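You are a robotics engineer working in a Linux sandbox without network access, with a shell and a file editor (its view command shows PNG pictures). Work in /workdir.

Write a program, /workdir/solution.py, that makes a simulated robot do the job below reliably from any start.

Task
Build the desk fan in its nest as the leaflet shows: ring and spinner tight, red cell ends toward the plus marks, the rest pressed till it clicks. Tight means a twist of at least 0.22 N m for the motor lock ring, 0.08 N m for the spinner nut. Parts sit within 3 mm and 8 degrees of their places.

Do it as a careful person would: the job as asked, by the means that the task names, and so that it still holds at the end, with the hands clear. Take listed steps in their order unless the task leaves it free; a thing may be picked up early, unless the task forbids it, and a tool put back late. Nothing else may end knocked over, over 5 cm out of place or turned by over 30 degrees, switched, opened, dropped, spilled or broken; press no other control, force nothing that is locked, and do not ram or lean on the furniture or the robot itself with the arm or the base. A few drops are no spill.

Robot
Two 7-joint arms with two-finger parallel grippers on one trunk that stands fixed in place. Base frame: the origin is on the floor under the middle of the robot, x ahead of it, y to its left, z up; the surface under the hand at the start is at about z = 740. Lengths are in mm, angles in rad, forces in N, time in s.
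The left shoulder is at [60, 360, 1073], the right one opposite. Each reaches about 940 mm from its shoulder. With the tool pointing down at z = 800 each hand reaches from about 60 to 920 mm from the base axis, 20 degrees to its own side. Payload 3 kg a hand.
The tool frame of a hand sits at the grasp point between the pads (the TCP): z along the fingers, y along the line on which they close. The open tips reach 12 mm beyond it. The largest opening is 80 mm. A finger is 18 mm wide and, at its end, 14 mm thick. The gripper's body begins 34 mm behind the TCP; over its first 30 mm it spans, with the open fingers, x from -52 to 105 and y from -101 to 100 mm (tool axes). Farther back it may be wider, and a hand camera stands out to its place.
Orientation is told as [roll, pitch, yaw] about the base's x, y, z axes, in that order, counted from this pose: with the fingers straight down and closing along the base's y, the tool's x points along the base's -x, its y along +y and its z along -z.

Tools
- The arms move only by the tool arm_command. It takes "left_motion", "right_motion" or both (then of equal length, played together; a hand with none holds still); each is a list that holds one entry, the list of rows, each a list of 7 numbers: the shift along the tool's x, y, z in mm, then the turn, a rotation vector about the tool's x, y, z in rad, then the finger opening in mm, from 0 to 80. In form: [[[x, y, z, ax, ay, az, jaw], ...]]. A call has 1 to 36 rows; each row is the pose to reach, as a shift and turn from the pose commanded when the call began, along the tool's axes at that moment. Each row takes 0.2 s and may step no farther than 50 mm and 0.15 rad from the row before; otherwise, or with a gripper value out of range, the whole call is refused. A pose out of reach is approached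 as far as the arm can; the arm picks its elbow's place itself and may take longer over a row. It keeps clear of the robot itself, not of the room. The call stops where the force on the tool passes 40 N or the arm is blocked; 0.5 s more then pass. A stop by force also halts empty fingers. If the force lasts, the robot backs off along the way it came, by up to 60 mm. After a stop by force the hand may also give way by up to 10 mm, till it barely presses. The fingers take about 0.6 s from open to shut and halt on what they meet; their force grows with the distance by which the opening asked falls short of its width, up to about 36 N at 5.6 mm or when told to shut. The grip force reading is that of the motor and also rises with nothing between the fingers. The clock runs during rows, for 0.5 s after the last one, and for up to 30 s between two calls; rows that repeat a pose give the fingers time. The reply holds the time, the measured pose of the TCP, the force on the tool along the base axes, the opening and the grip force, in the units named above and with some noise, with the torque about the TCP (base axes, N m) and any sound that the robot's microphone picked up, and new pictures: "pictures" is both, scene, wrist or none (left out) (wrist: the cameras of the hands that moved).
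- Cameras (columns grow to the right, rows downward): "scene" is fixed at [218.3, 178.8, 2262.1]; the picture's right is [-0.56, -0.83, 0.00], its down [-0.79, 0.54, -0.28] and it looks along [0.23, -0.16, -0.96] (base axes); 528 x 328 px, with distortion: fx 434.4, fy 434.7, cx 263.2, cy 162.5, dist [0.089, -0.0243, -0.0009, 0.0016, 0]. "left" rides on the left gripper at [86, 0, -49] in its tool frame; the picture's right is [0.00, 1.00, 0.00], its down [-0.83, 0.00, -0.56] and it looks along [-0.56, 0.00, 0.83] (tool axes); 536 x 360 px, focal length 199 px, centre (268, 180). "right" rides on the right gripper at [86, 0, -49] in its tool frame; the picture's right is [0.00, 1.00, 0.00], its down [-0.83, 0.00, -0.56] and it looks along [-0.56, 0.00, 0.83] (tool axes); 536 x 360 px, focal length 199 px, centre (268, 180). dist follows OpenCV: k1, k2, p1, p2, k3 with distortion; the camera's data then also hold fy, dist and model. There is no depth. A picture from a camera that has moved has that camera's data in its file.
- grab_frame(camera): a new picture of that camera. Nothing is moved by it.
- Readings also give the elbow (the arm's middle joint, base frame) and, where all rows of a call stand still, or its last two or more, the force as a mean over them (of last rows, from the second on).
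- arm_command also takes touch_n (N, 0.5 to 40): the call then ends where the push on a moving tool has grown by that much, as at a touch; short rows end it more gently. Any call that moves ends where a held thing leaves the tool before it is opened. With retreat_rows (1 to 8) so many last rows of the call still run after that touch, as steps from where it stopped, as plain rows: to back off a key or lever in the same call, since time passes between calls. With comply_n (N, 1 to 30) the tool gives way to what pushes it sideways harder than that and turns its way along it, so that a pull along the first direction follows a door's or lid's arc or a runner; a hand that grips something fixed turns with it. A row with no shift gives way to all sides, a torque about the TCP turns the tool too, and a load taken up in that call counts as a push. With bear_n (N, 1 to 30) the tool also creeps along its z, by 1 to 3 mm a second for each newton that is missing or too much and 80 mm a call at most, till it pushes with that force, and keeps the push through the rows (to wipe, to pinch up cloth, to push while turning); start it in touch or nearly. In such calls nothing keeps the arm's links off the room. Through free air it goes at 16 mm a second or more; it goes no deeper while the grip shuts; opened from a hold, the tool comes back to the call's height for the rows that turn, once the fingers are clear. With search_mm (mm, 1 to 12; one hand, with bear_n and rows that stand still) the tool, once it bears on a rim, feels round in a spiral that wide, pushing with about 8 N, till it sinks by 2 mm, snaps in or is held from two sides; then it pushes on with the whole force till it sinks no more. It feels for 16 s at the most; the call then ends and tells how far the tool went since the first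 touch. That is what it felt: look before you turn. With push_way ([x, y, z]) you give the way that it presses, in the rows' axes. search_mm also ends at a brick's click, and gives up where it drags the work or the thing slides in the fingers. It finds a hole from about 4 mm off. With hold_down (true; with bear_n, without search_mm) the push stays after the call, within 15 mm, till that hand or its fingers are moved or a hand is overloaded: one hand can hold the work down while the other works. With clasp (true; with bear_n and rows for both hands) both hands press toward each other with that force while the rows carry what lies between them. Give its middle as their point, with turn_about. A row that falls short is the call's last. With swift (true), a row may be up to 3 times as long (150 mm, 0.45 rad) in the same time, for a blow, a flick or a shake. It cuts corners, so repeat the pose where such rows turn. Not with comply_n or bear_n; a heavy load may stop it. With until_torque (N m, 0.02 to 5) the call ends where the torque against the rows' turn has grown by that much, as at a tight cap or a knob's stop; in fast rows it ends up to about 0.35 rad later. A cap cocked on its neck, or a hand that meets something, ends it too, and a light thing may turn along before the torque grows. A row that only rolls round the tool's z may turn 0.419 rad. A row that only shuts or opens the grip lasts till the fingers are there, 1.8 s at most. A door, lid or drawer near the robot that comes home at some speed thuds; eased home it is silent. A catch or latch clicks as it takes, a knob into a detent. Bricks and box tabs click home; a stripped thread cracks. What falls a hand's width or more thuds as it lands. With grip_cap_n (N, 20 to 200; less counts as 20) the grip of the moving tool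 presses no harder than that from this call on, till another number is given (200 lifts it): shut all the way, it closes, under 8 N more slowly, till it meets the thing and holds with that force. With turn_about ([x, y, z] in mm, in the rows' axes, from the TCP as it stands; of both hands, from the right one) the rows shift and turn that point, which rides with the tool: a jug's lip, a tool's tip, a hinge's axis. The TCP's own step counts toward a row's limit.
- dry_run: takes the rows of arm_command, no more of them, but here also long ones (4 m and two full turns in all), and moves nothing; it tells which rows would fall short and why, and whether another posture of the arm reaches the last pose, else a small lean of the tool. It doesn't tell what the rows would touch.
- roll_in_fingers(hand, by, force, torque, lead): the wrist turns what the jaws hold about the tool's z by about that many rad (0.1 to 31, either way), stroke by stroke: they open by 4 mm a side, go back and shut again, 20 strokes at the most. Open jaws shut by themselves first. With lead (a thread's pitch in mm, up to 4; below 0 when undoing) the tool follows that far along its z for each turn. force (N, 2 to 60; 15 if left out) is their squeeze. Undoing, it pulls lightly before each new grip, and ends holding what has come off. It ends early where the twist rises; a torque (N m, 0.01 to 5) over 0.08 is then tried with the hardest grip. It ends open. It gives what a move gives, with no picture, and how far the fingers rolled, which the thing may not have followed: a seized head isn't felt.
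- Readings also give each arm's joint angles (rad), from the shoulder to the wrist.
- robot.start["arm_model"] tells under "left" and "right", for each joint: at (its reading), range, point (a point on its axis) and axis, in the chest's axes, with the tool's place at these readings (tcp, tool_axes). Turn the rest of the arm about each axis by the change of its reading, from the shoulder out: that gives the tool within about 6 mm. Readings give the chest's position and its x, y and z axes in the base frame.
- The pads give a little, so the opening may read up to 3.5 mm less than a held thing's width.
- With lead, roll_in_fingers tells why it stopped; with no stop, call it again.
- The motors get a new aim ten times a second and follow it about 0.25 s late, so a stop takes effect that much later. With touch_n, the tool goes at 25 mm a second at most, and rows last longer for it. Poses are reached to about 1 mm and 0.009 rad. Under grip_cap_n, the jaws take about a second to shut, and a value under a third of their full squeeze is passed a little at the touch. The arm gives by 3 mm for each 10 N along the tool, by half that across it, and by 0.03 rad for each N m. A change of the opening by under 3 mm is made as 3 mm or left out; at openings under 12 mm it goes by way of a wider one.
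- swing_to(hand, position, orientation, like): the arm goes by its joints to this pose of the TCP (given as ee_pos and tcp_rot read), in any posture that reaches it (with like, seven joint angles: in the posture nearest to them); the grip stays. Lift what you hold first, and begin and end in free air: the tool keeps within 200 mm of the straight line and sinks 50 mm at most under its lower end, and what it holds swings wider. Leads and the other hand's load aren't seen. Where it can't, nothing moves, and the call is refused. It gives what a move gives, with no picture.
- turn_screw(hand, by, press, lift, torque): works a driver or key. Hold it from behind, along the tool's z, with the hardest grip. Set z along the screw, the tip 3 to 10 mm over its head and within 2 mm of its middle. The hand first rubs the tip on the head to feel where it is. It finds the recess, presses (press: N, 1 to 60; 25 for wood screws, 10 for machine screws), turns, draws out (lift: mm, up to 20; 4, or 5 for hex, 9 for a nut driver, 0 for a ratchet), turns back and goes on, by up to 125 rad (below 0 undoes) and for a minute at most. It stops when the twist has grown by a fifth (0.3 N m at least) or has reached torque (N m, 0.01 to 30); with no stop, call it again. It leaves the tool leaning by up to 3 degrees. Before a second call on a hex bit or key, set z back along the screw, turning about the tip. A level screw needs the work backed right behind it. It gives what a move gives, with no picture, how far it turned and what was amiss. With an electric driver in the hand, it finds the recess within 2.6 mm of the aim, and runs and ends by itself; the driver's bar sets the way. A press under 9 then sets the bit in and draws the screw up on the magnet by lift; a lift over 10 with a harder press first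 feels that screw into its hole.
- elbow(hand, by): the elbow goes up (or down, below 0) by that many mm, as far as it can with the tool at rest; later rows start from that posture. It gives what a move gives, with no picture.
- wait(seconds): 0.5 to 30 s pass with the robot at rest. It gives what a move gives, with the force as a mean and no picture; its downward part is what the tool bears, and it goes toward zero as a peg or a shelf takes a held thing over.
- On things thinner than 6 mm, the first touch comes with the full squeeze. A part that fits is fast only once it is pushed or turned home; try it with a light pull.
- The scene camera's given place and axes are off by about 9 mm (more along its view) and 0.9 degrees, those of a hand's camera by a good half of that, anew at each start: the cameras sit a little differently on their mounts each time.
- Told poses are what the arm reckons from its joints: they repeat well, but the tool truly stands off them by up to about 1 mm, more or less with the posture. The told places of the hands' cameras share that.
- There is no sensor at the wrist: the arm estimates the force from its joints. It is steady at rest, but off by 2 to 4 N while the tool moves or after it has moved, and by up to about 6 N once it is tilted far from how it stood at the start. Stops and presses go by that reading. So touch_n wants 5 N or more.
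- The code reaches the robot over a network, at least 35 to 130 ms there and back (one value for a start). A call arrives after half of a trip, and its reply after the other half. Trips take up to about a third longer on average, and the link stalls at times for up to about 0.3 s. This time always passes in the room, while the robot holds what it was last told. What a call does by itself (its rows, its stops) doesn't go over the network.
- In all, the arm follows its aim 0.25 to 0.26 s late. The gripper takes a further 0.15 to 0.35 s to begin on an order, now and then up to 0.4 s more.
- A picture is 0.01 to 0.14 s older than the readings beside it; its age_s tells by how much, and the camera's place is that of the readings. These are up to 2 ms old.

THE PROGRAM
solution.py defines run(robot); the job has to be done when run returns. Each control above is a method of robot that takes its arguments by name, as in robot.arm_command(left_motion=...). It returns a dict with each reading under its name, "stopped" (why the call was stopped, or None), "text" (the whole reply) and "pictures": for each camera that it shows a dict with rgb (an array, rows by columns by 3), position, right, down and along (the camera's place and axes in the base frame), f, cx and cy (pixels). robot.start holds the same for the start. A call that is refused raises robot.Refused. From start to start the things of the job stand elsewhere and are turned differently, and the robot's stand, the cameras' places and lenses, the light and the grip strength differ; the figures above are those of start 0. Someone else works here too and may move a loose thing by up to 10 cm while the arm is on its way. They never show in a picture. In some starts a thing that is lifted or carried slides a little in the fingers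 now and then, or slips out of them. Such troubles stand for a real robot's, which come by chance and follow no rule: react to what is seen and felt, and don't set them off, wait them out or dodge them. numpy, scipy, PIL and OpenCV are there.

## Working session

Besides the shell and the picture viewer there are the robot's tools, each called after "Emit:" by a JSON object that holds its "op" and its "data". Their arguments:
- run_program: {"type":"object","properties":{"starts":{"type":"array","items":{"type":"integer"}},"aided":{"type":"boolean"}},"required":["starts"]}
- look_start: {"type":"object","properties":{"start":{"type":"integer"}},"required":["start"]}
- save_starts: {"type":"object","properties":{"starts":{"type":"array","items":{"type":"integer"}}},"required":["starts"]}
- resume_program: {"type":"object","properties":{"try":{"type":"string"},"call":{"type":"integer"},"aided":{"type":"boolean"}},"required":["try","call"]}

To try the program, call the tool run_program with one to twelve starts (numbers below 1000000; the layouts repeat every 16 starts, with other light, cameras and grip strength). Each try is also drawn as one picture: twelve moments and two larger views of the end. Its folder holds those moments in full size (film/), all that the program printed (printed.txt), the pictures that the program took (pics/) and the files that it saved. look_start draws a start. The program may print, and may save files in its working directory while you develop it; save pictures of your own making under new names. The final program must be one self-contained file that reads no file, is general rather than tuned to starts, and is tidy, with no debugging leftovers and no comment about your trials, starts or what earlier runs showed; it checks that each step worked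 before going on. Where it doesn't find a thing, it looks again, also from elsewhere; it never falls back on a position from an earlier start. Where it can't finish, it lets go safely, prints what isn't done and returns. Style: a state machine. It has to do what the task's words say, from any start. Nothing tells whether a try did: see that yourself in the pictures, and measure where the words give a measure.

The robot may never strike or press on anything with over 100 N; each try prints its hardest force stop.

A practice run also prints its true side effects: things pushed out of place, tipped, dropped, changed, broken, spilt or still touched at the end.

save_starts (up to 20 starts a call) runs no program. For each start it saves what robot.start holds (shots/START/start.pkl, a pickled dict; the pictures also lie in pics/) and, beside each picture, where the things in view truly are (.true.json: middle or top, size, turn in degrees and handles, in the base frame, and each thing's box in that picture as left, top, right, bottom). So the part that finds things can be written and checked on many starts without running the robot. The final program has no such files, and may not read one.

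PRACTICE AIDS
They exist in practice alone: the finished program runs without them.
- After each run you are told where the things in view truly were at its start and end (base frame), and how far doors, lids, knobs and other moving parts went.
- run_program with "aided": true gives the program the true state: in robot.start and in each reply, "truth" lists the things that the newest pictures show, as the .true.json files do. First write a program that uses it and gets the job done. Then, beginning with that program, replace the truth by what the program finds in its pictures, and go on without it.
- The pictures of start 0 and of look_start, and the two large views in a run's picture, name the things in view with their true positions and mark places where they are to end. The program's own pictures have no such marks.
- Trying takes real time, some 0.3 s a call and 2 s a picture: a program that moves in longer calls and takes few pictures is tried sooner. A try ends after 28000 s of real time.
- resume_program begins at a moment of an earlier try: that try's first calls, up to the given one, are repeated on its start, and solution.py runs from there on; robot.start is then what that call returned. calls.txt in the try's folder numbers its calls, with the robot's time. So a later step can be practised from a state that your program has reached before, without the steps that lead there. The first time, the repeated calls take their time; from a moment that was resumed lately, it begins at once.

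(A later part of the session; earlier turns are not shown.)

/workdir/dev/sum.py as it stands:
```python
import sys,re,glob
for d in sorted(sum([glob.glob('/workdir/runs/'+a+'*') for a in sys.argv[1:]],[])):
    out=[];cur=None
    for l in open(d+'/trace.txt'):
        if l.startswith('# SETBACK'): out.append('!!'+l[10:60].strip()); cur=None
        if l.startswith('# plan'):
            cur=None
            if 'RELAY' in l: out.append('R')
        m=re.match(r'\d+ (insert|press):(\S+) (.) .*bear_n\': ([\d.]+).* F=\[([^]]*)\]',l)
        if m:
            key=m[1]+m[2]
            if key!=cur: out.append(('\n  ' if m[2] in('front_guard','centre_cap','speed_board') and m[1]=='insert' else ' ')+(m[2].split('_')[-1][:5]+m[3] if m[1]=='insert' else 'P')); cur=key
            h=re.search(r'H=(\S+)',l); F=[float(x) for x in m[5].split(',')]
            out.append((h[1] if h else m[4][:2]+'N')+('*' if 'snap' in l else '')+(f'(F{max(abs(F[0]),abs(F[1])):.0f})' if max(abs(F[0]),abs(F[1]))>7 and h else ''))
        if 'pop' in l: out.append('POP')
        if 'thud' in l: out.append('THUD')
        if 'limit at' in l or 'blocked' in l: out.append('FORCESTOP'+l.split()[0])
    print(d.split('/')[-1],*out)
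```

Emit:
{"op": "run_program", "data": {"starts": [119,121,122,124,125,126,127,128,129,130,131,132]}}

```text
start 119: the program ran to its end; ended at 1124 s after 481 calls; force stops 0; side effects: none; picture: runs/029_start119/film.png
truly, at the start (base frame, mm): fan motor middle [462.0, 121.0, 769.0], turned 121.0 degrees; fan propeller middle [702.0, -30.0, 750.0], turned -75.0 degrees; front guard middle [785.0, 408.0, 763.0], turned -67.0 degrees; speed board middle [748.0, -153.0, 756.0], turned -75.0 degrees; motor lock ring middle [867.0, -183.0, 750.0], turned -15.0 degrees; spinner nut middle [730.0, -227.0, 747.0], turned -99.0 degrees; centre cap middle [592.0, 432.0, 745.0], turned 73.0 degrees; retaining cap middle [498.0, 375.0, 746.0], turned 96.0 degrees; retaining cap middle [483.0, 205.0, 746.0], turned -133.0 degrees; retaining cap middle [512.0, 519.0, 746.0], turned -153.0 degrees; retaining cap middle [485.0, 475.0, 746.0], turned 79.0 degrees; battery cell middle [829.0, 61.0, 749.0], turned 32.0 degrees; battery cell middle [504.0, -66.0, 749.0], turned 54.0 degrees; foot cover middle [596.0, 593.0, 750.0], turned -71.0 degrees; speed knob middle [733.0, 560.0, 748.0], turned -134.0 degrees; desk fan body middle [648.0, 180.0, 773.0], turned -90.0 degrees
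truly, at the end (base frame, mm): fan propeller middle [687.0, 178.0, 788.0], turned -59.0 degrees; front guard middle [686.0, 180.0, 809.0], turned -90.0 degrees; centre cap middle [686.0, 180.0, 832.0], turned 42.0 degrees; retaining cap middle [747.0, 242.0, 797.0], turned -121.0 degrees; retaining cap middle [624.0, 119.0, 797.0], turned 166.0 degrees; retaining cap middle [624.0, 242.0, 797.0], turned 50.0 degrees; foot cover middle [562.0, 180.0, 766.0], turned -90.0 degrees; speed knob middle [562.0, 180.0, 784.0], turned -163.0 degrees
battery cell: the part slipped out of the fingers
The fan is built.
clock 1124.2 calls 481

start 121: the program ran to its end; ended at 1022 s after 435 calls; force stops 1, the hardest at 40 N; side effects: none; picture: runs/029_start121/film.png
truly, at the start (base frame, mm): fan motor middle [425.0, 284.0, 769.0], turned 172.0 degrees; fan propeller middle [609.0, -114.0, 750.0], turned -72.0 degrees; front guard middle [614.0, 356.0, 763.0], turned 180.0 degrees; speed board middle [629.0, -283.0, 756.0], turned 70.0 degrees; motor lock ring middle [452.0, -113.0, 750.0], turned 51.0 degrees; spinner nut middle [301.0, -192.0, 747.0], turned 172.0 degrees; centre cap middle [330.0, 214.0, 745.0], turned 79.0 degrees; retaining cap middle [363.0, 432.0, 746.0], turned -15.0 degrees; retaining cap middle [412.0, -20.0, 746.0], turned -159.0 degrees; retaining cap middle [422.0, 413.0, 746.0], turned -41.0 degrees; retaining cap middle [473.0, 302.0, 746.0], turned 162.0 degrees; battery cell middle [655.0, 13.0, 749.0], turned -101.0 degrees; battery cell middle [383.0, -312.0, 749.0], turned 172.0 degrees; foot cover middle [499.0, 494.0, 750.0], turned 169.0 degrees; speed knob middle [344.0, 328.0, 748.0], turned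 35.0 degrees; desk fan body middle [498.0, 130.0, 773.0], turned -90.0 degrees
truly, at the end (base frame, mm): fan propeller middle [537.0, 126.0, 788.0], turned -58.0 degrees; front guard middle [535.0, 128.0, 809.0], turned 180.0 degrees; speed board middle [412.0, 130.0, 771.0], turned 90.0 degrees; centre cap middle [535.0, 128.0, 832.0], turned 33.0 degrees; retaining cap middle [473.0, 68.0, 797.0], turned -165.0 degrees; retaining cap middle [474.0, 191.0, 797.0], turned -72.0 degrees; retaining cap middle [597.0, 190.0, 797.0], turned 147.0 degrees; foot cover middle [411.0, 130.0, 766.0], turned 90.0 degrees; speed knob middle [412.0, 130.0, 784.0], turned 21.0 degrees
The fan is built.
clock 1022.2 calls 435

start 122: the program ran to its end; ended at 1392 s after 653 calls; force stops 0; side effects: none; picture: runs/029_start122/film.png
truly, at the start (base frame, mm): fan motor middle [418.0, -44.0, 769.0], turned -61.0 degrees; fan propeller middle [767.0, -171.0, 750.0], turned 170.0 degrees; front guard middle [692.0, 234.0, 763.0], turned 96.0 degrees; speed board middle [472.0, -132.0, 756.0], turned -3.0 degrees; motor lock ring middle [415.0, 69.0, 750.0], turned 27.0 degrees; spinner nut middle [566.0, -229.0, 747.0], turned 154.0 degrees; centre cap middle [398.0, 185.0, 745.0], turned -4.0 degrees; retaining cap middle [451.0, 390.0, 746.0], turned -25.0 degrees; retaining cap middle [382.0, 7.0, 746.0], turned -119.0 degrees; retaining cap middle [495.0, -193.0, 746.0], turned -51.0 degrees; retaining cap middle [544.0, 254.0, 746.0], turned 17.0 degrees; battery cell middle [787.0, -350.0, 749.0], turned -60.0 degrees; battery cell middle [420.0, -310.0, 749.0], turned 46.0 degrees; foot cover middle [648.0, 387.0, 750.0], turned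 9.0 degrees; speed knob middle [651.0, 495.0, 748.0], turned 52.0 degrees; desk fan body middle [598.0, 30.0, 773.0], turned -90.0 degrees
truly, at the end (base frame, mm): fan propeller middle [632.0, 28.0, 788.0], turned -176.0 degrees; front guard middle [635.0, 29.0, 809.0], turned 90.0 degrees; centre cap middle [635.0, 29.0, 832.0], turned -4.0 degrees; retaining cap middle [573.0, -32.0, 797.0], turned -72.0 degrees; retaining cap middle [573.0, 91.0, 797.0], turned -105.0 degrees; retaining cap middle [696.0, -33.0, 797.0], turned -34.0 degrees; foot cover middle [511.0, 29.0, 766.0], turned -90.0 degrees; speed knob middle [511.0, 29.0, 784.0], turned -3.0 degrees; desk fan cell holder middle [565.0, -315.0, 745.0], turned -90.0 degrees
front guard: it does not go into its place
speed board: it does not go into its place
The fan is built.
clock 1391.5 calls 653

start 124: the program ran to its end; ended at 1040 s after 440 calls; force stops 0; side effects: none; picture: runs/029_start124/film.png
truly, at the start (base frame, mm): fan motor middle [373.0, 239.0, 769.0], turned 147.0 degrees; fan propeller middle [643.0, -38.0, 750.0], turned -77.0 degrees; front guard middle [646.0, 389.0, 763.0], turned 7.0 degrees; speed board middle [375.0, -157.0, 756.0], turned 81.0 degrees; motor lock ring middle [474.0, -290.0, 750.0], turned 48.0 degrees; spinner nut middle [411.0, 25.0, 747.0], turned 1.0 degrees; centre cap middle [467.0, 424.0, 745.0], turned -80.0 degrees; retaining cap middle [468.0, 615.0, 746.0], turned -166.0 degrees; retaining cap middle [361.0, 123.0, 746.0], turned 68.0 degrees; retaining cap middle [360.0, 8.0, 746.0], turned 40.0 degrees; retaining cap middle [453.0, 562.0, 746.0], turned -43.0 degrees; battery cell middle [475.0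, -4.0, 749.0], turned -49.0 degrees; battery cell middle [449.0, -82.0, 749.0], turned 150.0 degrees; foot cover middle [632.0, 552.0, 750.0], turned 160.0 degrees; speed knob middle [458.0, 349.0, 748.0], turned 134.0 degrees; desk fan body middle [548.0, 180.0, 773.0], turned -90.0 degrees
truly, at the end (base frame, mm): fan propeller middle [587.0, 177.0, 788.0], turned -62.0 degrees; front guard middle [586.0, 179.0, 809.0], turned 0.0 degrees; centre cap middle [586.0, 179.0, 832.0], turned -111.0 degrees; retaining cap middle [524.0, 118.0, 797.0], turned 134.0 degrees; retaining cap middle [647.0, 241.0, 797.0], turned 98.0 degrees; retaining cap middle [524.0, 241.0, 797.0], turned -87.0 degrees; foot cover middle [462.0, 179.0, 766.0], turned 90.0 degrees; speed knob middle [462.0, 179.0, 784.0], turned 119.0 degrees
The fan is built.
clock 1040.0 calls 440

start 125: the program ran to its end; ended at 1104 s after 458 calls; force stops 0; side effects: none; picture: runs/029_start125/film.png
truly, at the start (base frame, mm): fan motor middle [527.0, 28.0, 769.0], turned 44.0 degrees; fan propeller middle [755.0, -139.0, 750.0], turned -79.0 degrees; front guard middle [807.0, 325.0, 763.0], turned -3.0 degrees; speed board middle [864.0, -186.0, 756.0], turned -102.0 degrees; motor lock ring middle [768.0, -360.0, 750.0], turned -18.0 degrees; spinner nut middle [587.0, -174.0, 747.0], turned -104.0 degrees; centre cap middle [562.0, 358.0, 745.0], turned -10.0 degrees; retaining cap middle [655.0, -108.0, 746.0], turned 60.0 degrees; retaining cap middle [677.0, 288.0, 746.0], turned 110.0 degrees; retaining cap middle [620.0, -76.0, 746.0], turned 178.0 degrees; retaining cap middle [583.0, 228.0, 746.0], turned 175.0 degrees; battery cell middle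 [556.0, -345.0, 749.0], turned -97.0 degrees; battery cell middle [816.0, -272.0, 749.0], turned 93.0 degrees; foot cover middle [792.0, 501.0, 750.0], turned -150.0 degrees; speed knob middle [521.0, 156.0, 748.0], turned -105.0 degrees; desk fan cell holder middle [665.0, -265.0, 745.0], turned -90.0 degrees
truly, at the end (base frame, mm): fan propeller middle [738.0, 77.0, 788.0], turned -64.0 degrees; front guard middle [736.0, 79.0, 809.0], turned 0.0 degrees; speed board middle [612.0, 79.0, 771.0], turned -90.0 degrees; motor lock ring middle [736.0, 80.0, 766.0], turned -144.0 degrees; centre cap middle [736.0, 79.0, 832.0], turned -26.0 degrees; retaining cap middle [797.0, 18.0, 797.0], turned 45.0 degrees; retaining cap middle [797.0, 141.0, 797.0], turned 95.0 degrees; retaining cap middle [674.0, 18.0, 797.0], turned 177.0 degrees; retaining cap middle [674.0, 141.0, 797.0], turned 174.0 degrees; foot cover middle [612.0, 80.0, 766.0], turned -90.0 degrees; speed knob middle [612.0, 79.0, 784.0], turned -105.0 degrees
The fan is built.
clock 1103.5 calls 458

start 126: the program ran to its end; ended at 1431 s after 626 calls; force stops 0; side effects: none; picture: runs/029_start126/film.png
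truly, at the start (base frame, mm): fan motor middle [724.0, -381.0, 769.0], turned 32.0 degrees; fan propeller middle [847.0, -213.0, 750.0], turned 84.0 degrees; front guard middle [731.0, 274.0, 763.0], turned -179.0 degrees; speed board middle [521.0, -292.0, 756.0], turned -118.0 degrees; motor lock ring middle [453.0, -64.0, 750.0], turned 118.0 degrees; spinner nut middle [595.0, -123.0, 747.0], turned 159.0 degrees; centre cap middle [553.0, 203.0, 745.0], turned 62.0 degrees; retaining cap middle [836.0, 5.0, 746.0], turned -174.0 degrees; retaining cap middle [547.0, 263.0, 746.0], turned 37.0 degrees; retaining cap middle [490.0, 2.0, 746.0], turned -17.0 degrees; retaining cap middle [459.0, 111.0, 746.0], turned 40.0 degrees; battery cell middle [511.0, -149.0, 749.0], turned -44.0 degrees; battery cell middle [801.0, -341.0, 749.0], turned -62.0 degrees; foot cover middle [596.0, 451.0, 750.0], turned -40.0 degrees; speed knob middle [492.0, 234.0, 748.0], turned -118.0 degrees; desk fan body middle [648.0, 30.0, 773.0], turned -90.0 degrees
truly, at the end (base frame, mm): fan propeller middle [684.0, 33.0, 788.0], turned 98.0 degrees; front guard middle [685.0, 30.0, 809.0], turned 180.0 degrees; motor lock ring middle [685.0, 30.0, 766.0], turned 94.0 degrees; spinner nut middle [685.0, 30.0, 806.0], turned 174.0 degrees; retaining cap middle [623.0, -31.0, 797.0], turned 8.0 degrees; retaining cap middle [746.0, -31.0, 797.0], turned -53.0 degrees; foot cover middle [561.0, 30.0, 766.0], turned -90.0 degrees; speed knob middle [561.0, 30.0, 784.0], turned -133.0 degrees; desk fan cell holder middle [615.0, -315.0, 745.0], turned -90.0 degrees
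fan propeller: it is not where it was seen
retaining cap: it has stuck, and is taken out again
The fan is built.
clock 1431.2 calls 626

start 127: the program ran to its end; ended at 2153 s after 899 calls; force stops 0; side effects: none; picture: runs/029_start127/film.png
truly, at the start (base frame, mm): fan motor middle [487.0, 119.0, 769.0], turned -81.0 degrees; fan propeller middle [576.0, -185.0, 750.0], turned 70.0 degrees; front guard middle [695.0, 255.0, 763.0], turned -87.0 degrees; speed board middle [846.0, -180.0, 756.0], turned 118.0 degrees; motor lock ring middle [781.0, -291.0, 750.0], turned 0.0 degrees; spinner nut middle [480.0, -396.0, 747.0], turned 20.0 degrees; centre cap middle [560.0, 309.0, 745.0], turned -58.0 degrees; retaining cap middle [831.0, 194.0, 746.0], turned -146.0 degrees; retaining cap middle [483.0, -39.0, 746.0], turned -172.0 degrees; retaining cap middle [499.0, 256.0, 746.0], turned -167.0 degrees; retaining cap middle [461.0, 235.0, 746.0], turned -61.0 degrees; battery cell middle [491.0, -308.0, 749.0], turned 157.0 degrees; battery cell middle [545.0, -403.0, 749.0], turned -123.0 degrees; foot cover middle [707.0, 454.0, 750.0], turned -24.0 degrees; speed knob middle [573.0, 181.0, 748.0], turned 80.0 degrees; desk fan cell holder middle [615.0, -315.0, 745.0], turned -90.0 degrees
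truly, at the end (base frame, mm): fan propeller middle [686.0, 34.0, 792.0], turned 97.0 degrees; front guard middle [688.0, 32.0, 812.0], turned -79.0 degrees; speed board middle [846.0, -180.0, 756.0], turned 118.0 degrees; motor lock ring middle [686.0, 31.0, 769.0], turned 27.0 degrees; centre cap middle [560.0, 309.0, 745.0], turned -58.0 degrees; retaining cap middle [735.0, 104.0, 796.0], turned 106.0 degrees; retaining cap middle [767.0, -29.0, 748.0], turned 142.0 degrees; retaining cap middle [803.0, -10.0, 748.0], turned -166.0 degrees; retaining cap middle [740.0, -60.0, 754.0], turned -26.0 degrees; battery cell middle [491.0, -308.0, 749.0], turned 157.0 degrees; battery cell middle [545.0, -403.0, 749.0], turned -123.0 degrees; foot cover middle [707.0, 454.0, 750.0], turned -24.0 degrees; speed knob middle [573.0, 181.0, 748.0], turned 80.0 degrees; desk fan cell holder middle [615.0, -315.0, 745.0], turned -90.0 degrees
retaining cap: it has stuck, and is taken out again
retaining cap: the part slipped out of the fingers
retaining cap: it is not in its place
retaining cap: it is not in its place
retaining cap: it is not in its place
retaining cap: it is not in its place
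retaining cap: no hand can take it
Not done: retaining cap, retaining cap, retaining cap, centre cap, battery cell, battery cell, speed board, foot cover, speed knob
clock 2153.4 calls 899

start 128: the program ran to its end; ended at 1040 s after 440 calls; force stops 0; side effects: none; picture: runs/029_start128/film.png
truly, at the start (base frame, mm): fan motor middle [481.0, -200.0, 769.0], turned -37.0 degrees; fan propeller middle [781.0, -308.0, 750.0], turned -28.0 degrees; front guard middle [743.0, 258.0, 763.0], turned -1.0 degrees; speed board middle [515.0, -441.0, 756.0], turned -13.0 degrees; motor lock ring middle [473.0, 69.0, 750.0], turned 131.0 degrees; spinner nut middle [549.0, -358.0, 747.0], turned 152.0 degrees; centre cap middle [477.0, 180.0, 745.0], turned -65.0 degrees; retaining cap middle [511.0, -25.0, 746.0], turned -92.0 degrees; retaining cap middle [586.0, 197.0, 746.0], turned 98.0 degrees; retaining cap middle [637.0, -156.0, 746.0], turned -41.0 degrees; retaining cap middle [569.0, 269.0, 746.0], turned -85.0 degrees; battery cell middle [685.0, -174.0, 749.0], turned -89.0 degrees; battery cell middle [452.0, -63.0, 749.0], turned -47.0 degrees; foot cover middle [628.0, 484.0, 750.0], turned -102.0 degrees; speed knob middle [625.0, 307.0, 748.0], turned -134.0 degrees; desk fan cell holder middle [615.0, -315.0, 745.0], turned -90.0 degrees
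truly, at the end (base frame, mm): fan propeller middle [688.0, 30.0, 788.0], turned 2.0 degrees; front guard middle [685.0, 29.0, 809.0], turned 0.0 degrees; motor lock ring middle [685.0, 29.0, 766.0], turned 81.0 degrees; spinner nut middle [685.0, 29.0, 806.0], turned -175.0 degrees; centre cap middle [685.0, 29.0, 832.0], turned -65.0 degrees; retaining cap middle [623.0, 91.0, 797.0], turned -154.0 degrees; retaining cap middle [746.0, 91.0, 797.0], turned 99.0 degrees; retaining cap middle [746.0, -32.0, 797.0], turned -40.0 degrees; retaining cap middle [623.0, -32.0, 797.0], turned -116.0 degrees; foot cover middle [561.0, 29.0, 766.0], turned -90.0 degrees; speed knob middle [561.0, 29.0, 784.0], turned -165.0 degrees; desk fan cell holder middle [615.0, -315.0, 745.0], turned -90.0 degrees
The fan is built.
clock 1040.4 calls 440

start 129: the program ran to its end; ended at 1051 s after 437 calls; force stops 0; side effects: none; picture: runs/029_start129/film.png
truly, at the start (base frame, mm): fan motor middle [772.0, 66.0, 769.0], turned -24.0 degrees; fan propeller middle [690.0, -89.0, 750.0], turned -167.0 degrees; front guard middle [715.0, 393.0, 763.0], turned 18.0 degrees; speed board middle [465.0, -181.0, 756.0], turned -74.0 degrees; motor lock ring middle [811.0, -125.0, 750.0], turned -109.0 degrees; spinner nut middle [518.0, -119.0, 747.0], turned -62.0 degrees; centre cap middle [543.0, 615.0, 745.0], turned -66.0 degrees; retaining cap middle [568.0, 463.0, 746.0], turned 109.0 degrees; retaining cap middle [421.0, 207.0, 746.0], turned -1.0 degrees; retaining cap middle [495.0, 424.0, 746.0], turned -135.0 degrees; retaining cap middle [421.0, 13.0, 746.0], turned 161.0 degrees; battery cell middle [652.0, -275.0, 749.0], turned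 -104.0 degrees; battery cell middle [525.0, -26.0, 749.0], turned -19.0 degrees; foot cover middle [477.0, 527.0, 750.0], turned -174.0 degrees; speed knob middle [409.0, 373.0, 748.0], turned 116.0 degrees; desk fan body middle [598.0, 130.0, 773.0], turned -90.0 degrees
truly, at the end (base frame, mm): fan propeller middle [633.0, 127.0, 788.0], turned -152.0 degrees; front guard middle [636.0, 129.0, 809.0], turned 0.0 degrees; motor lock ring middle [636.0, 129.0, 766.0], turned -101.0 degrees; centre cap middle [636.0, 129.0, 832.0], turned -111.0 degrees; retaining cap middle [574.0, 68.0, 797.0], turned 63.0 degrees; retaining cap middle [697.0, 191.0, 797.0], turned 14.0 degrees; retaining cap middle [574.0, 191.0, 797.0], turned -165.0 degrees; retaining cap middle [697.0, 68.0, 797.0], turned 175.0 degrees; foot cover middle [512.0, 129.0, 766.0], turned 90.0 degrees; speed knob middle [512.0, 129.0, 784.0], turned 87.0 degrees
The fan is built.
clock 1051.2 calls 437

start 130: the program ran to its end; ended at 1068 s after 445 calls; force stops 0; side effects: none; picture: runs/029_start130/film.png
truly, at the start (base frame, mm): fan motor middle [493.0, -249.0, 769.0], turned -58.0 degrees; fan propeller middle [731.0, -146.0, 750.0], turned -19.0 degrees; front guard middle [638.0, 311.0, 763.0], turned -83.0 degrees; speed board middle [759.0, -305.0, 756.0], turned -28.0 degrees; motor lock ring middle [498.0, -128.0, 750.0], turned 37.0 degrees; spinner nut middle [420.0, -102.0, 747.0], turned 152.0 degrees; centre cap middle [418.0, 392.0, 745.0], turned 155.0 degrees; retaining cap middle [457.0, 317.0, 746.0], turned 174.0 degrees; retaining cap middle [748.0, 294.0, 746.0], turned 164.0 degrees; retaining cap middle [619.0, -89.0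, 746.0], turned 26.0 degrees; retaining cap middle [518.0, 231.0, 746.0], turned -104.0 degrees; battery cell middle [483.0, -394.0, 749.0], turned -30.0 degrees; battery cell middle [439.0, -299.0, 749.0], turned -82.0 degrees; foot cover middle [632.0, 519.0, 750.0], turned -111.0 degrees; speed knob middle [512.0, 284.0, 748.0], turned -72.0 degrees; desk fan cell holder middle [565.0, -265.0, 745.0], turned -90.0 degrees
truly, at the end (base frame, mm): fan propeller middle [637.0, 80.0, 788.0], turned -4.0 degrees; front guard middle [636.0, 80.0, 809.0], turned -90.0 degrees; motor lock ring middle [635.0, 80.0, 766.0], turned 32.0 degrees; centre cap middle [636.0, 80.0, 832.0], turned 124.0 degrees; retaining cap middle [574.0, 19.0, 797.0], turned 144.0 degrees; retaining cap middle [697.0, 141.0, 797.0], turned 164.0 degrees; retaining cap middle [697.0, 18.0, 797.0], turned 30.0 degrees; retaining cap middle [574.0, 142.0, 797.0], turned -104.0 degrees; foot cover middle [511.0, 80.0, 766.0], turned -90.0 degrees; speed knob middle [512.0, 80.0, 784.0], turned -88.0 degrees
front guard: it is not where it was seen
The fan is built.
clock 1068.0 calls 445

start 131: the program ran to its end; ended at 1210 s after 496 calls; force stops 0; side effects: none; picture: runs/029_start131/film.png
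truly, at the start (base frame, mm): fan motor middle [584.0, -191.0, 769.0], turned 47.0 degrees; fan propeller middle [854.0, -238.0, 750.0], turned -10.0 degrees; front guard middle [781.0, 219.0, 763.0], turned 85.0 degrees; speed board middle [892.0, -356.0, 756.0], turned 59.0 degrees; motor lock ring middle [505.0, -222.0, 750.0], turned 90.0 degrees; spinner nut middle [734.0, -415.0, 747.0], turned -26.0 degrees; centre cap middle [589.0, 182.0, 745.0], turned 112.0 degrees; retaining cap middle [651.0, 210.0, 746.0], turned -37.0 degrees; retaining cap middle [855.0, 99.0, 746.0], turned 172.0 degrees; retaining cap middle [513.0, 173.0, 746.0], turned -36.0 degrees; retaining cap middle [509.0, 25.0, 746.0], turned -150.0 degrees; battery cell middle [522.0, -132.0, 749.0], turned 61.0 degrees; battery cell middle [604.0, -290.0, 749.0], turned -92.0 degrees; foot cover middle [757.0, 446.0, 750.0], turned -73.0 degrees; speed knob middle [544.0, 235.0, 748.0], turned 44.0 degrees; desk fan cell holder middle [665.0, -365.0, 745.0], turned -90.0 degrees
truly, at the end (base frame, mm): fan propeller middle [738.0, -20.0, 788.0], turned 20.0 degrees; front guard middle [735.0, -20.0, 809.0], turned 90.0 degrees; motor lock ring middle [735.0, -20.0, 766.0], turned 90.0 degrees; centre cap middle [735.0, -20.0, 832.0], turned 97.0 degrees; retaining cap middle [674.0, 41.0, 797.0], turned -52.0 degrees; retaining cap middle [797.0, 41.0, 797.0], turned 156.0 degrees; retaining cap middle [674.0, -82.0, 797.0], turned -51.0 degrees; retaining cap middle [797.0, -82.0, 797.0], turned -166.0 degrees; foot cover middle [611.0, -20.0, 766.0], turned -90.0 degrees; speed knob middle [612.0, -21.0, 784.0], turned 28.0 degrees
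battery cell: it is not where it was seen
The fan is built.
clock 1210.4 calls 496

start 132: the program ran to its end; ended at 1271 s after 594 calls; force stops 0; side effects: none; picture: runs/029_start132/film.png
truly, at the start (base frame, mm): fan motor middle [465.0, -244.0, 769.0], turned 104.0 degrees; fan propeller middle [655.0, -250.0, 750.0], turned -90.0 degrees; front guard middle [566.0, 212.0, 763.0], turned -82.0 degrees; speed board middle [778.0, -325.0, 756.0], turned 37.0 degrees; motor lock ring middle [592.0, -461.0, 750.0], turned -83.0 degrees; spinner nut middle [378.0, -336.0, 747.0], turned 53.0 degrees; centre cap middle [439.0, 225.0, 745.0], turned -46.0 degrees; retaining cap middle [350.0, 38.0, 746.0], turned 111.0 degrees; retaining cap middle [389.0, -167.0, 746.0], turned -139.0 degrees; retaining cap middle [357.0, 92.0, 746.0], turned 72.0 degrees; retaining cap middle [685.0, 326.0, 746.0], turned 17.0 degrees; battery cell middle [746.0, -164.0, 749.0], turned -97.0 degrees; battery cell middle [426.0, -464.0, 749.0], turned -115.0 degrees; foot cover middle [505.0, 411.0, 750.0], turned 155.0 degrees; speed knob middle [352.0, 149.0, 748.0], turned 42.0 degrees; desk fan cell holder middle [515.0, -365.0, 745.0], turned -90.0 degrees
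truly, at the end (base frame, mm): fan propeller middle [588.0, -23.0, 788.0], turned -59.0 degrees; front guard middle [586.0, -21.0, 809.0], turned -90.0 degrees; speed board middle [462.0, -20.0, 771.0], turned 90.0 degrees; motor lock ring middle [586.0, -21.0, 766.0], turned -58.0 degrees; centre cap middle [586.0, -21.0, 832.0], turned -62.0 degrees; retaining cap middle [524.0, -82.0, 797.0], turned 110.0 degrees; retaining cap middle [647.0, -82.0, 797.0], turned -123.0 degrees; retaining cap middle [524.0, 41.0, 797.0], turned 85.0 degrees; foot cover middle [462.0, -20.0, 766.0], turned 90.0 degrees; speed knob middle [462.0, -20.0, 784.0], turned 26.0 degrees; desk fan cell holder middle [515.0, -365.0, 745.0], turned -90.0 degrees
front guard: it does not go into its place
battery cell: the part slipped out of the fingers
The fan is built.
clock 1270.6 calls 594
```

```bash
cd /workdir; python3 dev/sum.py 029 | cut -c1-420; awk '/plan/{c++} /insert:retaining_cap/{f=1} f' runs/029_start127/trace.txt | grep -v "^[0-9]* \(survey\|inspect\|approach\|measure\|recover\|choose\)" | cut -c1-250 | sed 's/ Tz=[-0-9.]*//; s/ q3=[-0-9.]*//; s/retaining_//' | head -90
```

```text
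029_start119  motorl -0.4 -0.4  P 8N R  ringl 4.7  P 8N  propel -0.2 -0.2  P 8N R  nutl 5.9  P 8N 
  guardl 0.0 -0.1  P 8N  capl 1.6 0.4*  capl 0.9 -0.2*  capl -0.2* -0.2  capl 0.9 -0.1* 
  capl 0.9 -0.2*  celll 6.0  P 8N 22N* R !!carry the part slipped out of the fingers  celll 5.4  P 8N 22N* 
  boardr -0.8 -0.8  P 8N  coverl 1.2  P 8N 30N*  knobl 0.8 0.6  P 8N 25N*
029_start121  motorr -0.2 -0.2  P 8N  ringr 4.0  P 8N  propel -0.0 -0.0  P 8N  nutl 5.4  P 8N 
  guardl -0.0 -0.0  P 8N  capl 0.3 -0.9*  capl -0.5 -2.6*  capl 0.2* 0.2  capl 0.5* 0.5 
  capr 1.4 0.5*  cellr 6.1  P 8N 22N*  celll 5.3  P 8N 22N* 
  boardr -0.1 -0.1  P 8N  coverl 1.3  P 8N 30N* FORCESTOP403  knobr 6.9 -0.4  P 8N 25N*
029_start122  motorr 0.0 -0.1  P 8N  ringl 4.4  P 8N  proper -0.4 -0.4  P 8N  nutr 6.4  P 8N 
  guardl 14.5 14.6 14.4 14.5 14.6 14.6 14.5 14.7 14.4 14.7 14.4 14.7 14.7 14.8 14.8 14.5 14.7 !!insert it does not go into its place 
  guardl 0.1 0.1  P 8N  capl -1.1* -1.2(F8)  capl 0.5* 0.5  capl 0.1* 0.1  capl -0.1* -0.1 
  capl -1.0* -1.0 R  cellr 8.9  P 8N 22N*  cellr 5.8  P 8N 22N* 
  boardl 6.1 5.8 5.8 6.0 6.1 6.2 6.1 5.8 5.9 5.5 5.5 5.4 5.3 8.0 8.1 8.2 8.0 5.4 4.9 5.4 5.3 !!insert it does not go into its place 
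  boardr -0.2 -0.2  P 8N  coverl 0.9  P 8N 30N*  knobl 11.9 2.6 1.7*  P 8N
029_start124  motorr -0.2 -0.2  P 8N  ringr 4.5  P 8N  proper 0.2 0.1  P 8N  nutr 6.5  P 8N 
  guardl -0.1 -0.0  P 8N  capl 0.6 -1.1*  capl 2.0 0.8*  capl 0.5 0.4  P 8N 13N*  capl 0.5 -0.5* 
  capl -1.4* -1.7  celll 6.2  P 8N 22N*  cellr 13.9 14.0 13.8 5.4  P 8N* 
  boardl 4.7 -0.2  P 8N  coverl 1.1  P 8N 30N*  knobl 0.3 0.2  P 8N 25N*
029_start125  motorl -0.4 -0.5  P 8N R  ringl 4.0  P 8N  proper 0.1 0.1  P 8N  nutl 5.9  P 8N 
  guardl 0.3 0.2  P 8N  capl 1.1 -0.5*  capl 0.4 -1.2*  capl 1.2 0.1*  capr -0.4 -1.3* 
  capl 0.3 -0.5*  cellr 6.5  P 8N 22N*  cellr 6.0  P 8N 22N* 
  boardr 5.2 5.0 8.4 -0.2 -0.3  P 8N  coverl 0.9  P 8N 30N*  knobl 0.4 -0.7*
029_start126  motorr 11.6 11.5 12.5 12.4 11.7 11.0  P 8N 20N  ringr 3.9  P 8N !!approach it is not where it was seen R  proper -0.3 -0.3  P 8N  nutr 5.2  P 8N 
  guardl -0.1 -0.0  P 8N R  capl -0.3* -1.0  capr 7.7 6.9 7.9 7.6 5.5  P 8N 13N 8N 13N 8N 13N !!take_out it has stuck, and is taken out again  capr 0.1 -1.4*  capl -1.2* -1.1  capl -0.5* -0.5 
  capr 0.6 -0.5*  celll 4.1  P 8N*  cellr 5.6  P 8N 22N* 
  boardr 5.3 5.2 5.3 5.2 5.3 5.3 -0.8 -0.8  P 8N  coverl 0.9  P 8N 30N*  knobl 0.5 -0.8*
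029_start127  motorl -0.4 -0.4  P 8N  ringr 3.4  P 8N  proper -0.1 -0.1  P 8N  nutr 5.8  P 8N 
  guardl -0.2 -0.2  P 8N  capl 0.1 -1.9*  capr 5.4 2.5  P 8N 13N 8N 13N 8N 13N !!take_out it has stuck, and is taken out again !!set_down the part slipped out of the fingers !!recover the part slipped out of the fingers R R R  capr 4.0 2.7  P 8N 13N 8N !!press it is not in its place  capl 4.7 2.2  P 8N !!press it is not in its place  capr 4.3 3.4  P 8N !!press it is not in its place  capl 2.0 1.0  P 8N !!press it is 
029_start128  motorr 12.9 11.5 11.3(F8)  P 8N  ringl 4.0  P 8N  proper 0.1 -0.0  P 8N  nutr 5.7  P 8N 
  guardl -0.1 -0.2  P 8N  capl -1.6 -2.6*(F9)  capr 0.1 -1.0*  capl 0.1* 0.1  capl 0.3 -0.8* 
  capl 1.3 0.2*  cellr 5.3  P 8N*  cellr 5.4  P 8N 22N* 
  boardr 5.4 5.4 -0.3 -0.3  P 8N  coverl 1.0  P 8N 30N*  knobl 1.2 0.7  P 8N 25N*
029_start129  motorl 11.4 10.8(F8)  P 8N 20N  ringr 3.5  P 8N  proper 16.0 -0.1(F8)  P 8N  nutr 5.7  P 8N 
  guardl 0.0 -0.2  P 8N  capl -1.0* -1.1  capl 0.1 -0.9*  capl 1.2 0.5*  capl -0.8* -0.8 
  capl -0.6* -0.6(F8) R  cellr 5.3  P 8N*  cellr 6.0  P 8N 22N* 
  boardl -0.2 -0.2  P 8N  coverl 0.9  P 8N 30N*  knobl 0.1 -0.7*
029_start130  motorr -0.2 -0.3  P 8N  ringl 4.1  P 8N  proper 26.3 7.6  P 8N  nutl 6.4  P 8N !!approach it is not where it was seen 
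  guardl -0.3 0.0  P 8N  capl 0.4 -0.5*  capl -0.6 -1.7*  capl 0.1 -1.0*  capl 0.2 -0.6* 
  capl 0.0 -0.9*  celll 5.9  P 8N 22N*  cellr 6.4  P 8N 22N* 
  boardr 0.1 0.1  P 8N  coverl 0.9  P 8N 30N*  knobl 0.5 0.4  P 8N 25N*
029_start131  motorr -0.4 -0.2  P 8N  ringr 4.0  P 8N  proper -0.2 -0.3  P 8N  nutr 5.9  P 8N 
  guardl -0.0 0.2  P 8N R  capl 0.4 0.1  P 8N 13N*  capr 0.0 -1.0*  capl 1.4 0.4*  capl 1.2 0.4* 
  capr -0.0 -1.0* R !!approach it is not where it was seen R  cellr 5.4  P 8N 22N*  celll 6.3  P 8N* 22N 
  boardr -0.0 -0.1  P 8N  coverl 0.5  P 8N 30N*  knobl 7.9 7.8 0.5 0.0  P 8N 25N*
029_start132  motorr 0.2 0.2  P 8N  ringr 5.8 4.2  P 8N  proper 22.2 -0.5  P 8N  nutl 5.5  P 8N 
  guardl 14.6 14.9 14.4 14.6 14.7 14.7 14.8 14.6 14.6 14.5 14.7 14.8 14.7 14.8 14.7 14.9 14.6 !!insert it does not go into its place 
  guardr -0.2(F8) -0.2(F9)  P 8N  capl -0.2 -1.5*  capl -0.5 -2.1*  capl -0.0 -1.0*  capl -0.0 0.1  P 8N 13N* 
  capl -0.2 -1.3  P 8N 20N* R !!carry the part slipped out of the fingers  cellr 7.7  P 8N 22N*  cellr 6.3  P 8N 22N* 
  boardr 5.1 4.8 4.3 -0.9  P 8N  coverl 1.2  P 8N 30N*  knobr 0.2 -0.0  P 8N 25N*
204 insert:cap l t=640.1 n=1  p=[746.4, 91.8, 831.5] r=[0.0, -0.128, -2.351] F=[1.0, -1.3, 0.8] w=14.8 H=25.4 
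205 insert:cap l t=641.9 n=6 {'touch_n': 9} p=[746.4, 91.9, 818.2] r=[0.0, -0.127, -2.36] F=[-1.1, -2.2, 1.5] w=14.8 H=12.1 
206 insert:cap l t=643.8 n=7 {'touch_n': 7} p=[746.6, 92.3, 806.9] r=[0.0, -0.127, -2.36] F=[-0.1, -3.5, 3.1] w=14.8 H=0.8 
207 insert:cap l t=645.6 n=6 {'bear_n': 8} p=[747.4, 92.1, 806.2] r=[0.002, -0.127, -2.36] F=[-0.8, -2.2, 7.9] w=14.8 H=0.1 
208 insert:cap l t=647.7 n=8 {'bear_n': 11.5} p=[748.7, 93.3, 804.2] r=[0.005, -0.124, -2.36] F=[0.2, -1.0, 11.5] w=14.8 H=-1.9 heard: snap
209 insert:cap l t=649.9 n=3  p=[748.4, 92.9, 805.0] r=[0.005, -0.12, -2.359] F=[-0.2, -2.4, 0.5] w=23.9 
210 insert:cap l t=651.5 n=5  p=[746.0, 92.7, 827.4] r=[0.002, -0.129, -2.36] F=[0.8, -3.1, -1.8] w=23.9 
211 insert:cap l t=652.2 n=1  p=[748.7, 92.6, 834.9] r=[0.005, -0.122, -2.36] F=[-0.2, -1.7, -1.8] w=23.9 
# plan 0 right final [484. -39. 755.] 16 32.0 yaw 2.62 pitch 0.00 -> [748. -32. 790.] yaw 2.36 cost 0.7 cpu 0.5
# fan right [685.81  27.95] -0.0008 goal [747.26 -33.6 ]
220 pick:cap r t=671.0 n=1  p=[484.5, -38.9, 771.4] r=[0.004, 0.002, 2.62] F=[3.6, 1.0, -0.5] w=32.3 
221 pick:cap r t=672.6 n=5 {'touch_n': 12} p=[484.2, -38.8, 759.5] r=[0.004, 0.002, 2.62] F=[2.5, 2.1, -0.2] w=32.3 
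222 pick:cap r t=673.3 n=1 {'touch_n': 12} p=[484.5, -38.9, 755.4] r=[-0.002, -0.005, 2.62] F=[1.7, 0.2, 0.6] w=32.3 
223 pick:cap r t=674.9 n=3  p=[484.6, -39.4, 755.4] r=[-0.002, -0.005, 2.62] F=[1.3, 0.2, 0.7] w=14.8 
224 carry:cap r t=676.8 n=7  p=[483.9, -39.3, 846.5] r=[-0.003, -0.005, 2.62] F=[2.1, 1.3, -0.4] w=14.8 H=41.1 
225 carry:cap r t=679.4 n=10  p=[747.9, -34.4, 847.3] r=[0.0, -0.002, 2.354] F=[3.7, 1.0, 0.1] w=14.8 H=41.9 
226 insert:cap r t=680.3 n=2  p=[747.7, -34.6, 830.9] r=[0.0, -0.002, 2.354] F=[2.5, 1.5, -0.6] w=14.8 H=25.5 
227 insert:cap r t=682.1 n=6 {'touch_n': 9} p=[747.7, -34.8, 817.5] r=[-0.002, -0.002, 2.354] F=[1.1, 1.4, 1.0] w=14.8 H=12.1 
228 insert:cap r t=684.0 n=7 {'touch_n': 7} p=[748.0, -34.2, 812.1] r=[-0.002, -0.002, 2.354] F=[2.0, 0.9, 4.0] w=14.8 H=6.7 stopped in row 7 (right hand): the force on the tool changed by as much as was asked; the command
229 insert:cap r t=685.8 n=6 {'bear_n': 8} p=[748.6, -34.0, 810.8] r=[-0.003, 0.0, 2.354] F=[2.4, 0.0, 6.4] w=14.8 H=5.4 
230 insert:cap r t=687.9 n=8 {'bear_n': 11.5} p=[749.8, -35.2, 807.9] r=[-0.005, 0.002, 2.353] F=[3.7, -1.5, 10.0] w=14.8 H=2.5 
231 insert:cap r t=690.2 n=3  p=[749.9, -34.9, 809.2] r=[-0.007, 0.002, 2.353] F=[2.6, -0.7, 1.3] w=23.2 
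232 insert:cap r t=691.8 n=5  p=[747.8, -34.4, 831.4] r=[-0.004, -0.008, 2.354] F=[1.8, 1.2, -1.3] w=23.2 
233 insert:cap r t=692.5 n=1  p=[749.6, -35.0, 837.8] r=[-0.007, 0.002, 2.355] F=[2.0, 1.3, -0.4] w=23.2 
# press at [747.3 -33.6 815. ] yaw 2.35 pitch 0.00
234 press:cap r t=693.8 n=1  p=[747.2, -33.3, 836.7] r=[0.0, -0.001, 2.354] F=[2.3, 0.8, 0.3] w=0.0 
235 press:cap r t=694.8 n=2 {'touch_n': 9} p=[747.3, -33.3, 824.2] r=[0.0, -0.001, 2.354] F=[2.7, 0.3, 1.2] w=0.0 
236 press:cap r t=697.4 n=10 {'bear_n': 8} p=[749.0, -34.6, 820.0] r=[-0.005, 0.002, 2.353] F=[5.1, -1.2, 7.8] w=0.0 
237 press:cap r t=699.5 n=8 {'bear_n': 13} p=[750.2, -34.3, 819.2] r=[-0.007, 0.005, 2.351] F=[5.0, -2.7, 12.5] w=0.0 
238 press:cap r t=701.1 n=5  p=[746.9, -33.3, 840.2] r=[0.0, -0.002, 2.354] F=[2.4, 0.2, -0.8] w=0.0 
239 press:cap r t=701.8 n=1  p=[749.0, -34.7, 849.7] r=[-0.003, 0.01, 2.355] F=[3.0, 1.6, 0.2] w=0.0 
# press at [747.3 -33.6 815. ] yaw 2.35 pitch 0.00
240 press:cap r t=702.6 n=1  p=[748.2, -33.8, 837.0] r=[-0.002, 0.0, 2.353] F=[2.1, 0.2, 1.6] w=0.0 
241 press:cap r t=703.6 n=2 {'touch_n': 9} p=[747.7, -33.7, 824.2] r=[0.0, 0.002, 2.355] F=[2.2, 1.1, 2.1] w=0.0 
242 press:cap r t=706.2 n=10 {'bear_n': 8} p=[749.7, -34.4, 819.9] r=[-0.006, 0.005, 2.352] F=[5.2, -2.0, 8.2] w=0.0 
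243 press:cap r t=708.3 n=8 {'bear_n': 13} p=[750.6, -34.5, 819.0] r=[-0.007, 0.007, 2.353] F=[5.0, -3.5, 13.0] w=0.0 
244 press:cap r t=709.9 n=5  p=[747.5, -34.0, 840.5] r=[0.0, 0.002, 2.355] F=[1.9, 0.9, -0.4] w=0.0 
245 press:cap r t=710.6 n=1  p=[750.1, -34.4, 849.1] r=[-0.007, 0.005, 2.355] F=[3.3, 0.1, 0.8] w=0.0 
# press at [747.3 -33.6 815. ] yaw 2.35 pitch 0.00
246 press:cap r t=711.4 n=1  p=[747.7, -33.5, 837.7] r=[0.0, 0.002, 2.354] F=[2.2, 2.7, -0.3] w=0.0 
247 press:cap r t=712.5 n=2 {'touch_n': 9} p=[746.9, -33.7, 824.0] r=[0.002, 0.002, 2.354] F=[2.7, 1.3, 1.6] w=0.0 
248 press:cap r t=715.0 n=10 {'bear_n': 8} p=[749.4, -34.2, 820.1] r=[-0.006, 0.005, 2.353] F=[4.4, -0.8, 8.3] w=0.0 
249 press:cap r t=717.1 n=8 {'bear_n': 13} p=[750.9, -33.9, 819.2] r=[-0.007, 0.007, 2.353] F=[5.3, -2.5, 12.0] w=0.0 
250 press:cap r t=718.7 n=5  p=[747.2, -33.0, 839.3] r=[0.0, 0.002, 2.354] F=[2.1, 0.3, 0.0] w=0.0 
251 press:cap r t=719.5 n=1  p=[750.1, -34.9, 849.1] r=[-0.005, 0.005, 2.354] F=[4.0, 1.7, -1.5] w=0.0 
252 take_out:cap r t=720.7 n=1  p=[747.8, -33.7, 850.0] r=[-0.003, -0.007, 2.354] F=[2.9, 1.3, 1.6] w=23.9 
253 take_out:cap r t=723.3 n=10 {'touch_n': 12} p=[748.0, -33.8, 815.3] r=[-0.003, -0.007, 2.354] F=[2.0, 0.8, 0.8] w=23.9 
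254 take_out:cap r t=724.2 n=2 {'touch_n': 12} p=[747.5, -33.6, 810.2] r=[-0.003, -0.007, 2.354] F=[2.9, 2.1, 1.2] w=23.9 
255 take_out:cap r t=725.5 n=3  p=[747.4, -33.6, 809.4] r=[-0.003, -0.007, 2.354] F=[3.1, 3.0, 0.1] w=15.2 
# SETBACK take_out it has stuck, and is taken out again
256 carry:cap r t=726.5 n=2  p=[747.2, -34.5, 846.0] r=[-0.002, -0.007, 2.353] F=[2.5, 0.6, 0.3] w=15.2 H=90.6 
257 carry:cap r t=729.2 n=10  p=[485.1, -40.1, 846.3] r=[-0.002, -0.005, 2.622] F=[2.8, 0.2, 1.1] w=15.2 H=90.9 
258 set_down:cap r t=731.2 n=8  p=[484.9, -39.9, 769.4] r=[-0.002, -0.005, 2.622] F=[2.7, 1.5, 0.3] w=0.0 H=14.0 stopped in row 8 (right hand): the held thing left the tool; the commanded pose is now the measured one
# SETBACK set_down the part slipped out of the fingers
# SETBACK recover the part slipped out of the fingers
# survey [(' cover', 0, 706, 455, 1.5), ('y cell', 0, 490, -307, 1.21), ('y cell', 0, 545, -403, 0.96), ('ng cap', 2, 511, -53, 0.95), ('ng cap', 1, 500, 258, 0.83), (' board', 0, 848, -179, 0.74), ('ng cap', 1, 462, 236, 0.73), ('d knob', 0, 574, 18
# plan 2 left RELAY [511. -54. 756.] 16.0 32.0 yaw -0.00 pitch 0.26 -> [ 490. -180.  740.] yaw -0.00 cost 11.1 cpu 1.0
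327 pick:cap l t=890.3 n=1  p=[509.7, -53.7, 772.8] r=[0.0, 0.26, 0.0] F=[-1.4, -3.2, 1.9] w=32.3 
328 pick:cap l t=891.9 n=5 {'touch_n': 12} p=[509.3, -53.7, 761.0] r=[0.0, 0.26, 0.0] F=[-0.5, -3.7, 0.9] w=32.3 
329 pick:cap l t=892.8 n=2 {'touch_n': 12} p=[509.9, -53.7, 755.9] r=[0.0, 0.26, 0.0] F=[-0.2, -3.0, 0.8] w=32.3 
330 pick:cap l t=894.4 n=3  p=[509.9, -53.7, 755.9] r=[0.0, 0.26, 0.0] F=[-0.2, -2.9, 0.9] w=14.8 
331 carry:cap l t=896.0 n=5  p=[509.7, -52.8, 805.4] r=[0.0, 0.26, 0.0] F=[-1.6, -3.2, -2.9] w=14.8 H=49.5 
332 carry:cap l t=897.7 n=6  p=[489.9, -179.8, 805.3] r=[0.0, 0.26, 0.0] F=[-1.1, -0.7, 0.4] w=14.8 H=49.4 
333 set_down:cap l t=899.3 n=5  p=[490.8, -180.1, 769.8] r=[0.0, 0.26, 0.0] F=[-0.3, -4.2, 1.8] w=14.8 H=13.9 
334 set_down:cap l t=901.7 n=9 {'touch_n': 6} p=[490.8, -180.5, 755.1] r=[0.0, 0.26, 0.0] F=[-1.6, -1.0, 3.6] w=14.8 H=-0.8 
335 set_down:cap l t=903.2 n=3  p=[491.3, -180.5, 754.0] r=[0.0, 0.258, 0.0] F=[-1.1, -3.1, 3.7] w=31.9 
336 set_down:cap l t=904.8 n=5  p=[490.8, -179.6, 783.6] r=[0.0, 0.258, 0.0] F=[-1.1, -2.6, -3.3] w=31.9 
# survey [(' cover', 0, 706, 456, 1.49), ('ng cap', 2, 492, -180, 1.28), ('y cell', 0, 491, -308, 1.12), ('y cell', 0, 545, -403, 1.03), ('ng cap', 1, 500, 257, 1.0), ('ng cap', 1, 461, 236, 0.8), ('d knob', 0, 573, 182, 0.72), ('holder', 0, 616, -31
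# plan 2 left RELAY [ 492. -181.  757.] 16.0 32.0 yaw -2.88 pitch -0.50 -> [ 507. -176.  751.] yaw -2.88 cost 7.5 cpu 1.2
408 pick:cap l t=1072.9 n=1  p=[491.3, -180.0, 774.1] r=[0.004, -0.497, -2.88] F=[-1.9, -2.3, -0.2] w=31.9 
409 pick:cap l t=1074.4 n=5 {'touch_n': 12} p=[490.9, -179.8, 761.9] r=[0.002, -0.497, -2.88] F=[-0.4, -2.6, 0.6] w=31.9 
410 pick:cap l t=1075.3 n=2 {'touch_n': 12} p=[490.2, -180.1, 757.4] r=[0.004, -0.497, -2.88] F=[0.1, -3.2, 0.5] w=31.9 
411 pick:cap l t=1076.9 n=3  p=[490.2, -180.0, 757.3] r=[0.004, -0.497, -2.88] F=[-0.1, -3.0, 0.4] w=14.8 
412 carry:cap l t=1078.4 n=5  p=[490.6, -180.7, 806.9] r=[0.003, -0.496, -2.88] F=[0.3, -2.8, -2.0] w=14.8 H=38.6 
413 carry:cap l t=1081.4 n=12  p=[491.3, -180.5, 793.2] r=[0.005, 0.855, -2.876] F=[-0.4, -2.7, 1.4] w=14.8 H=38.8 
414 set_down:cap l t=1082.3 n=2  p=[491.8, -180.6, 767.9] r=[0.003, 0.854, -2.885] F=[-0.6, -4.0, 0.7] w=14.8 H=13.5 
415 set_down:cap l t=1084.8 n=9 {'touch_n': 6} p=[490.8, -180.2, 754.8] r=[0.004, 0.852, -2.885] F=[-1.4, -1.8, 1.4] w=14.8 H=0.4 stopped in row 9 (left hand): the force on the tool changed by as much as was asked; the com
416 set_down:cap l t=1086.1 n=3  p=[490.8, -180.1, 754.8] r=[0.004, 0.852, -2.885] F=[-1.1, -1.2, 1.7] w=31.9 
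417 set_down:cap l t=1087.7 n=5  p=[491.0, -180.6, 784.4] r=[0.004, 0.852, -2.885] F=[-1.9, -2.2, -1.0] w=31.9 
# survey [(' cover', 0, 706, 455, 1.49), ('y cell', 0, 491, -307, 1.38), ('ng cap', 1, 499, -178, 1.04), ('ng cap', 1, 499, 255, 1.0), ('y cell', 0, 545, -403, 0.86), ('ng cap', 1, 462, 234, 0.82), ('d knob', 0, 573, 181, 0.68), ('holder', 0, 615, -3
# plan 1 left RELAY [ 500. -178.  757.] 16.0 32.0 yaw -2.89 pitch -0.50 -> [ 516. -174.  751.] yaw -2.89 cost 7.5 cpu 0.8
492 pick:cap l t=1265.1 n=1  p=[498.5, -178.4, 776.9] r=[-0.003, -0.501, -2.884] F=[-0.4, -2.3, 0.1] w=32.3 
493 pick:cap l t=1266.8 n=6 {'touch_n': 12} p=[498.4, -178.3, 761.6] r=[-0.003, -0.501, -2.884] F=[-0.3, -2.2, 0.8] w=32.3 
494 pick:cap l t=1267.6 n=1 {'touch_n': 12} p=[498.4, -178.1, 757.6] r=[-0.003, -0.501, -2.884] F=[-1.4, -1.7, -0.5] w=32.3 
495 pick:cap l t=1269.1 n=3  p=[498.3, -178.0, 757.2] r=[-0.003, -0.501, -2.884] F=[-1.3, -1.5, -1.2] w=14.8 
496 carry:cap l t=1270.7 n=5  p=[498.0, -178.1, 807.6] r=[-0.003, -0.501, -2.884] F=[-1.2, -4.0, -1.1] w=14.8 H=39.4 
497 carry:cap l t=1273.6 n=12  p=[499.2, -178.0, 793.2] r=[-0.002, 0.853, -2.89] F=[-0.5, -1.8, 0.7] w=14.8 H=38.4 
498 set_down:cap l t=1274.6 n=2  p=[499.0, -178.8, 768.8] r=[0.0, 0.852, -2.889] F=[-1.4, -2.6, 1.7] w=14.8 H=14.0 
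499 set_down:cap l t=1277.0 n=9 {'touch_n': 6} p=[499.7, -178.8, 754.6] r=[0.0, 0.852, -2.889] F=[-1.6, -1.9, 3.7] w=14.8 H=-0.2 stopped in row 9 (left hand): the force on the tool changed by as much as was asked; the comm
500 set_down:cap l t=1278.6 n=3  p=[499.7, -178.8, 754.6] r=[0.0, 0.852, -2.889] F=[-1.3, -1.7, 3.2] w=31.9 
```

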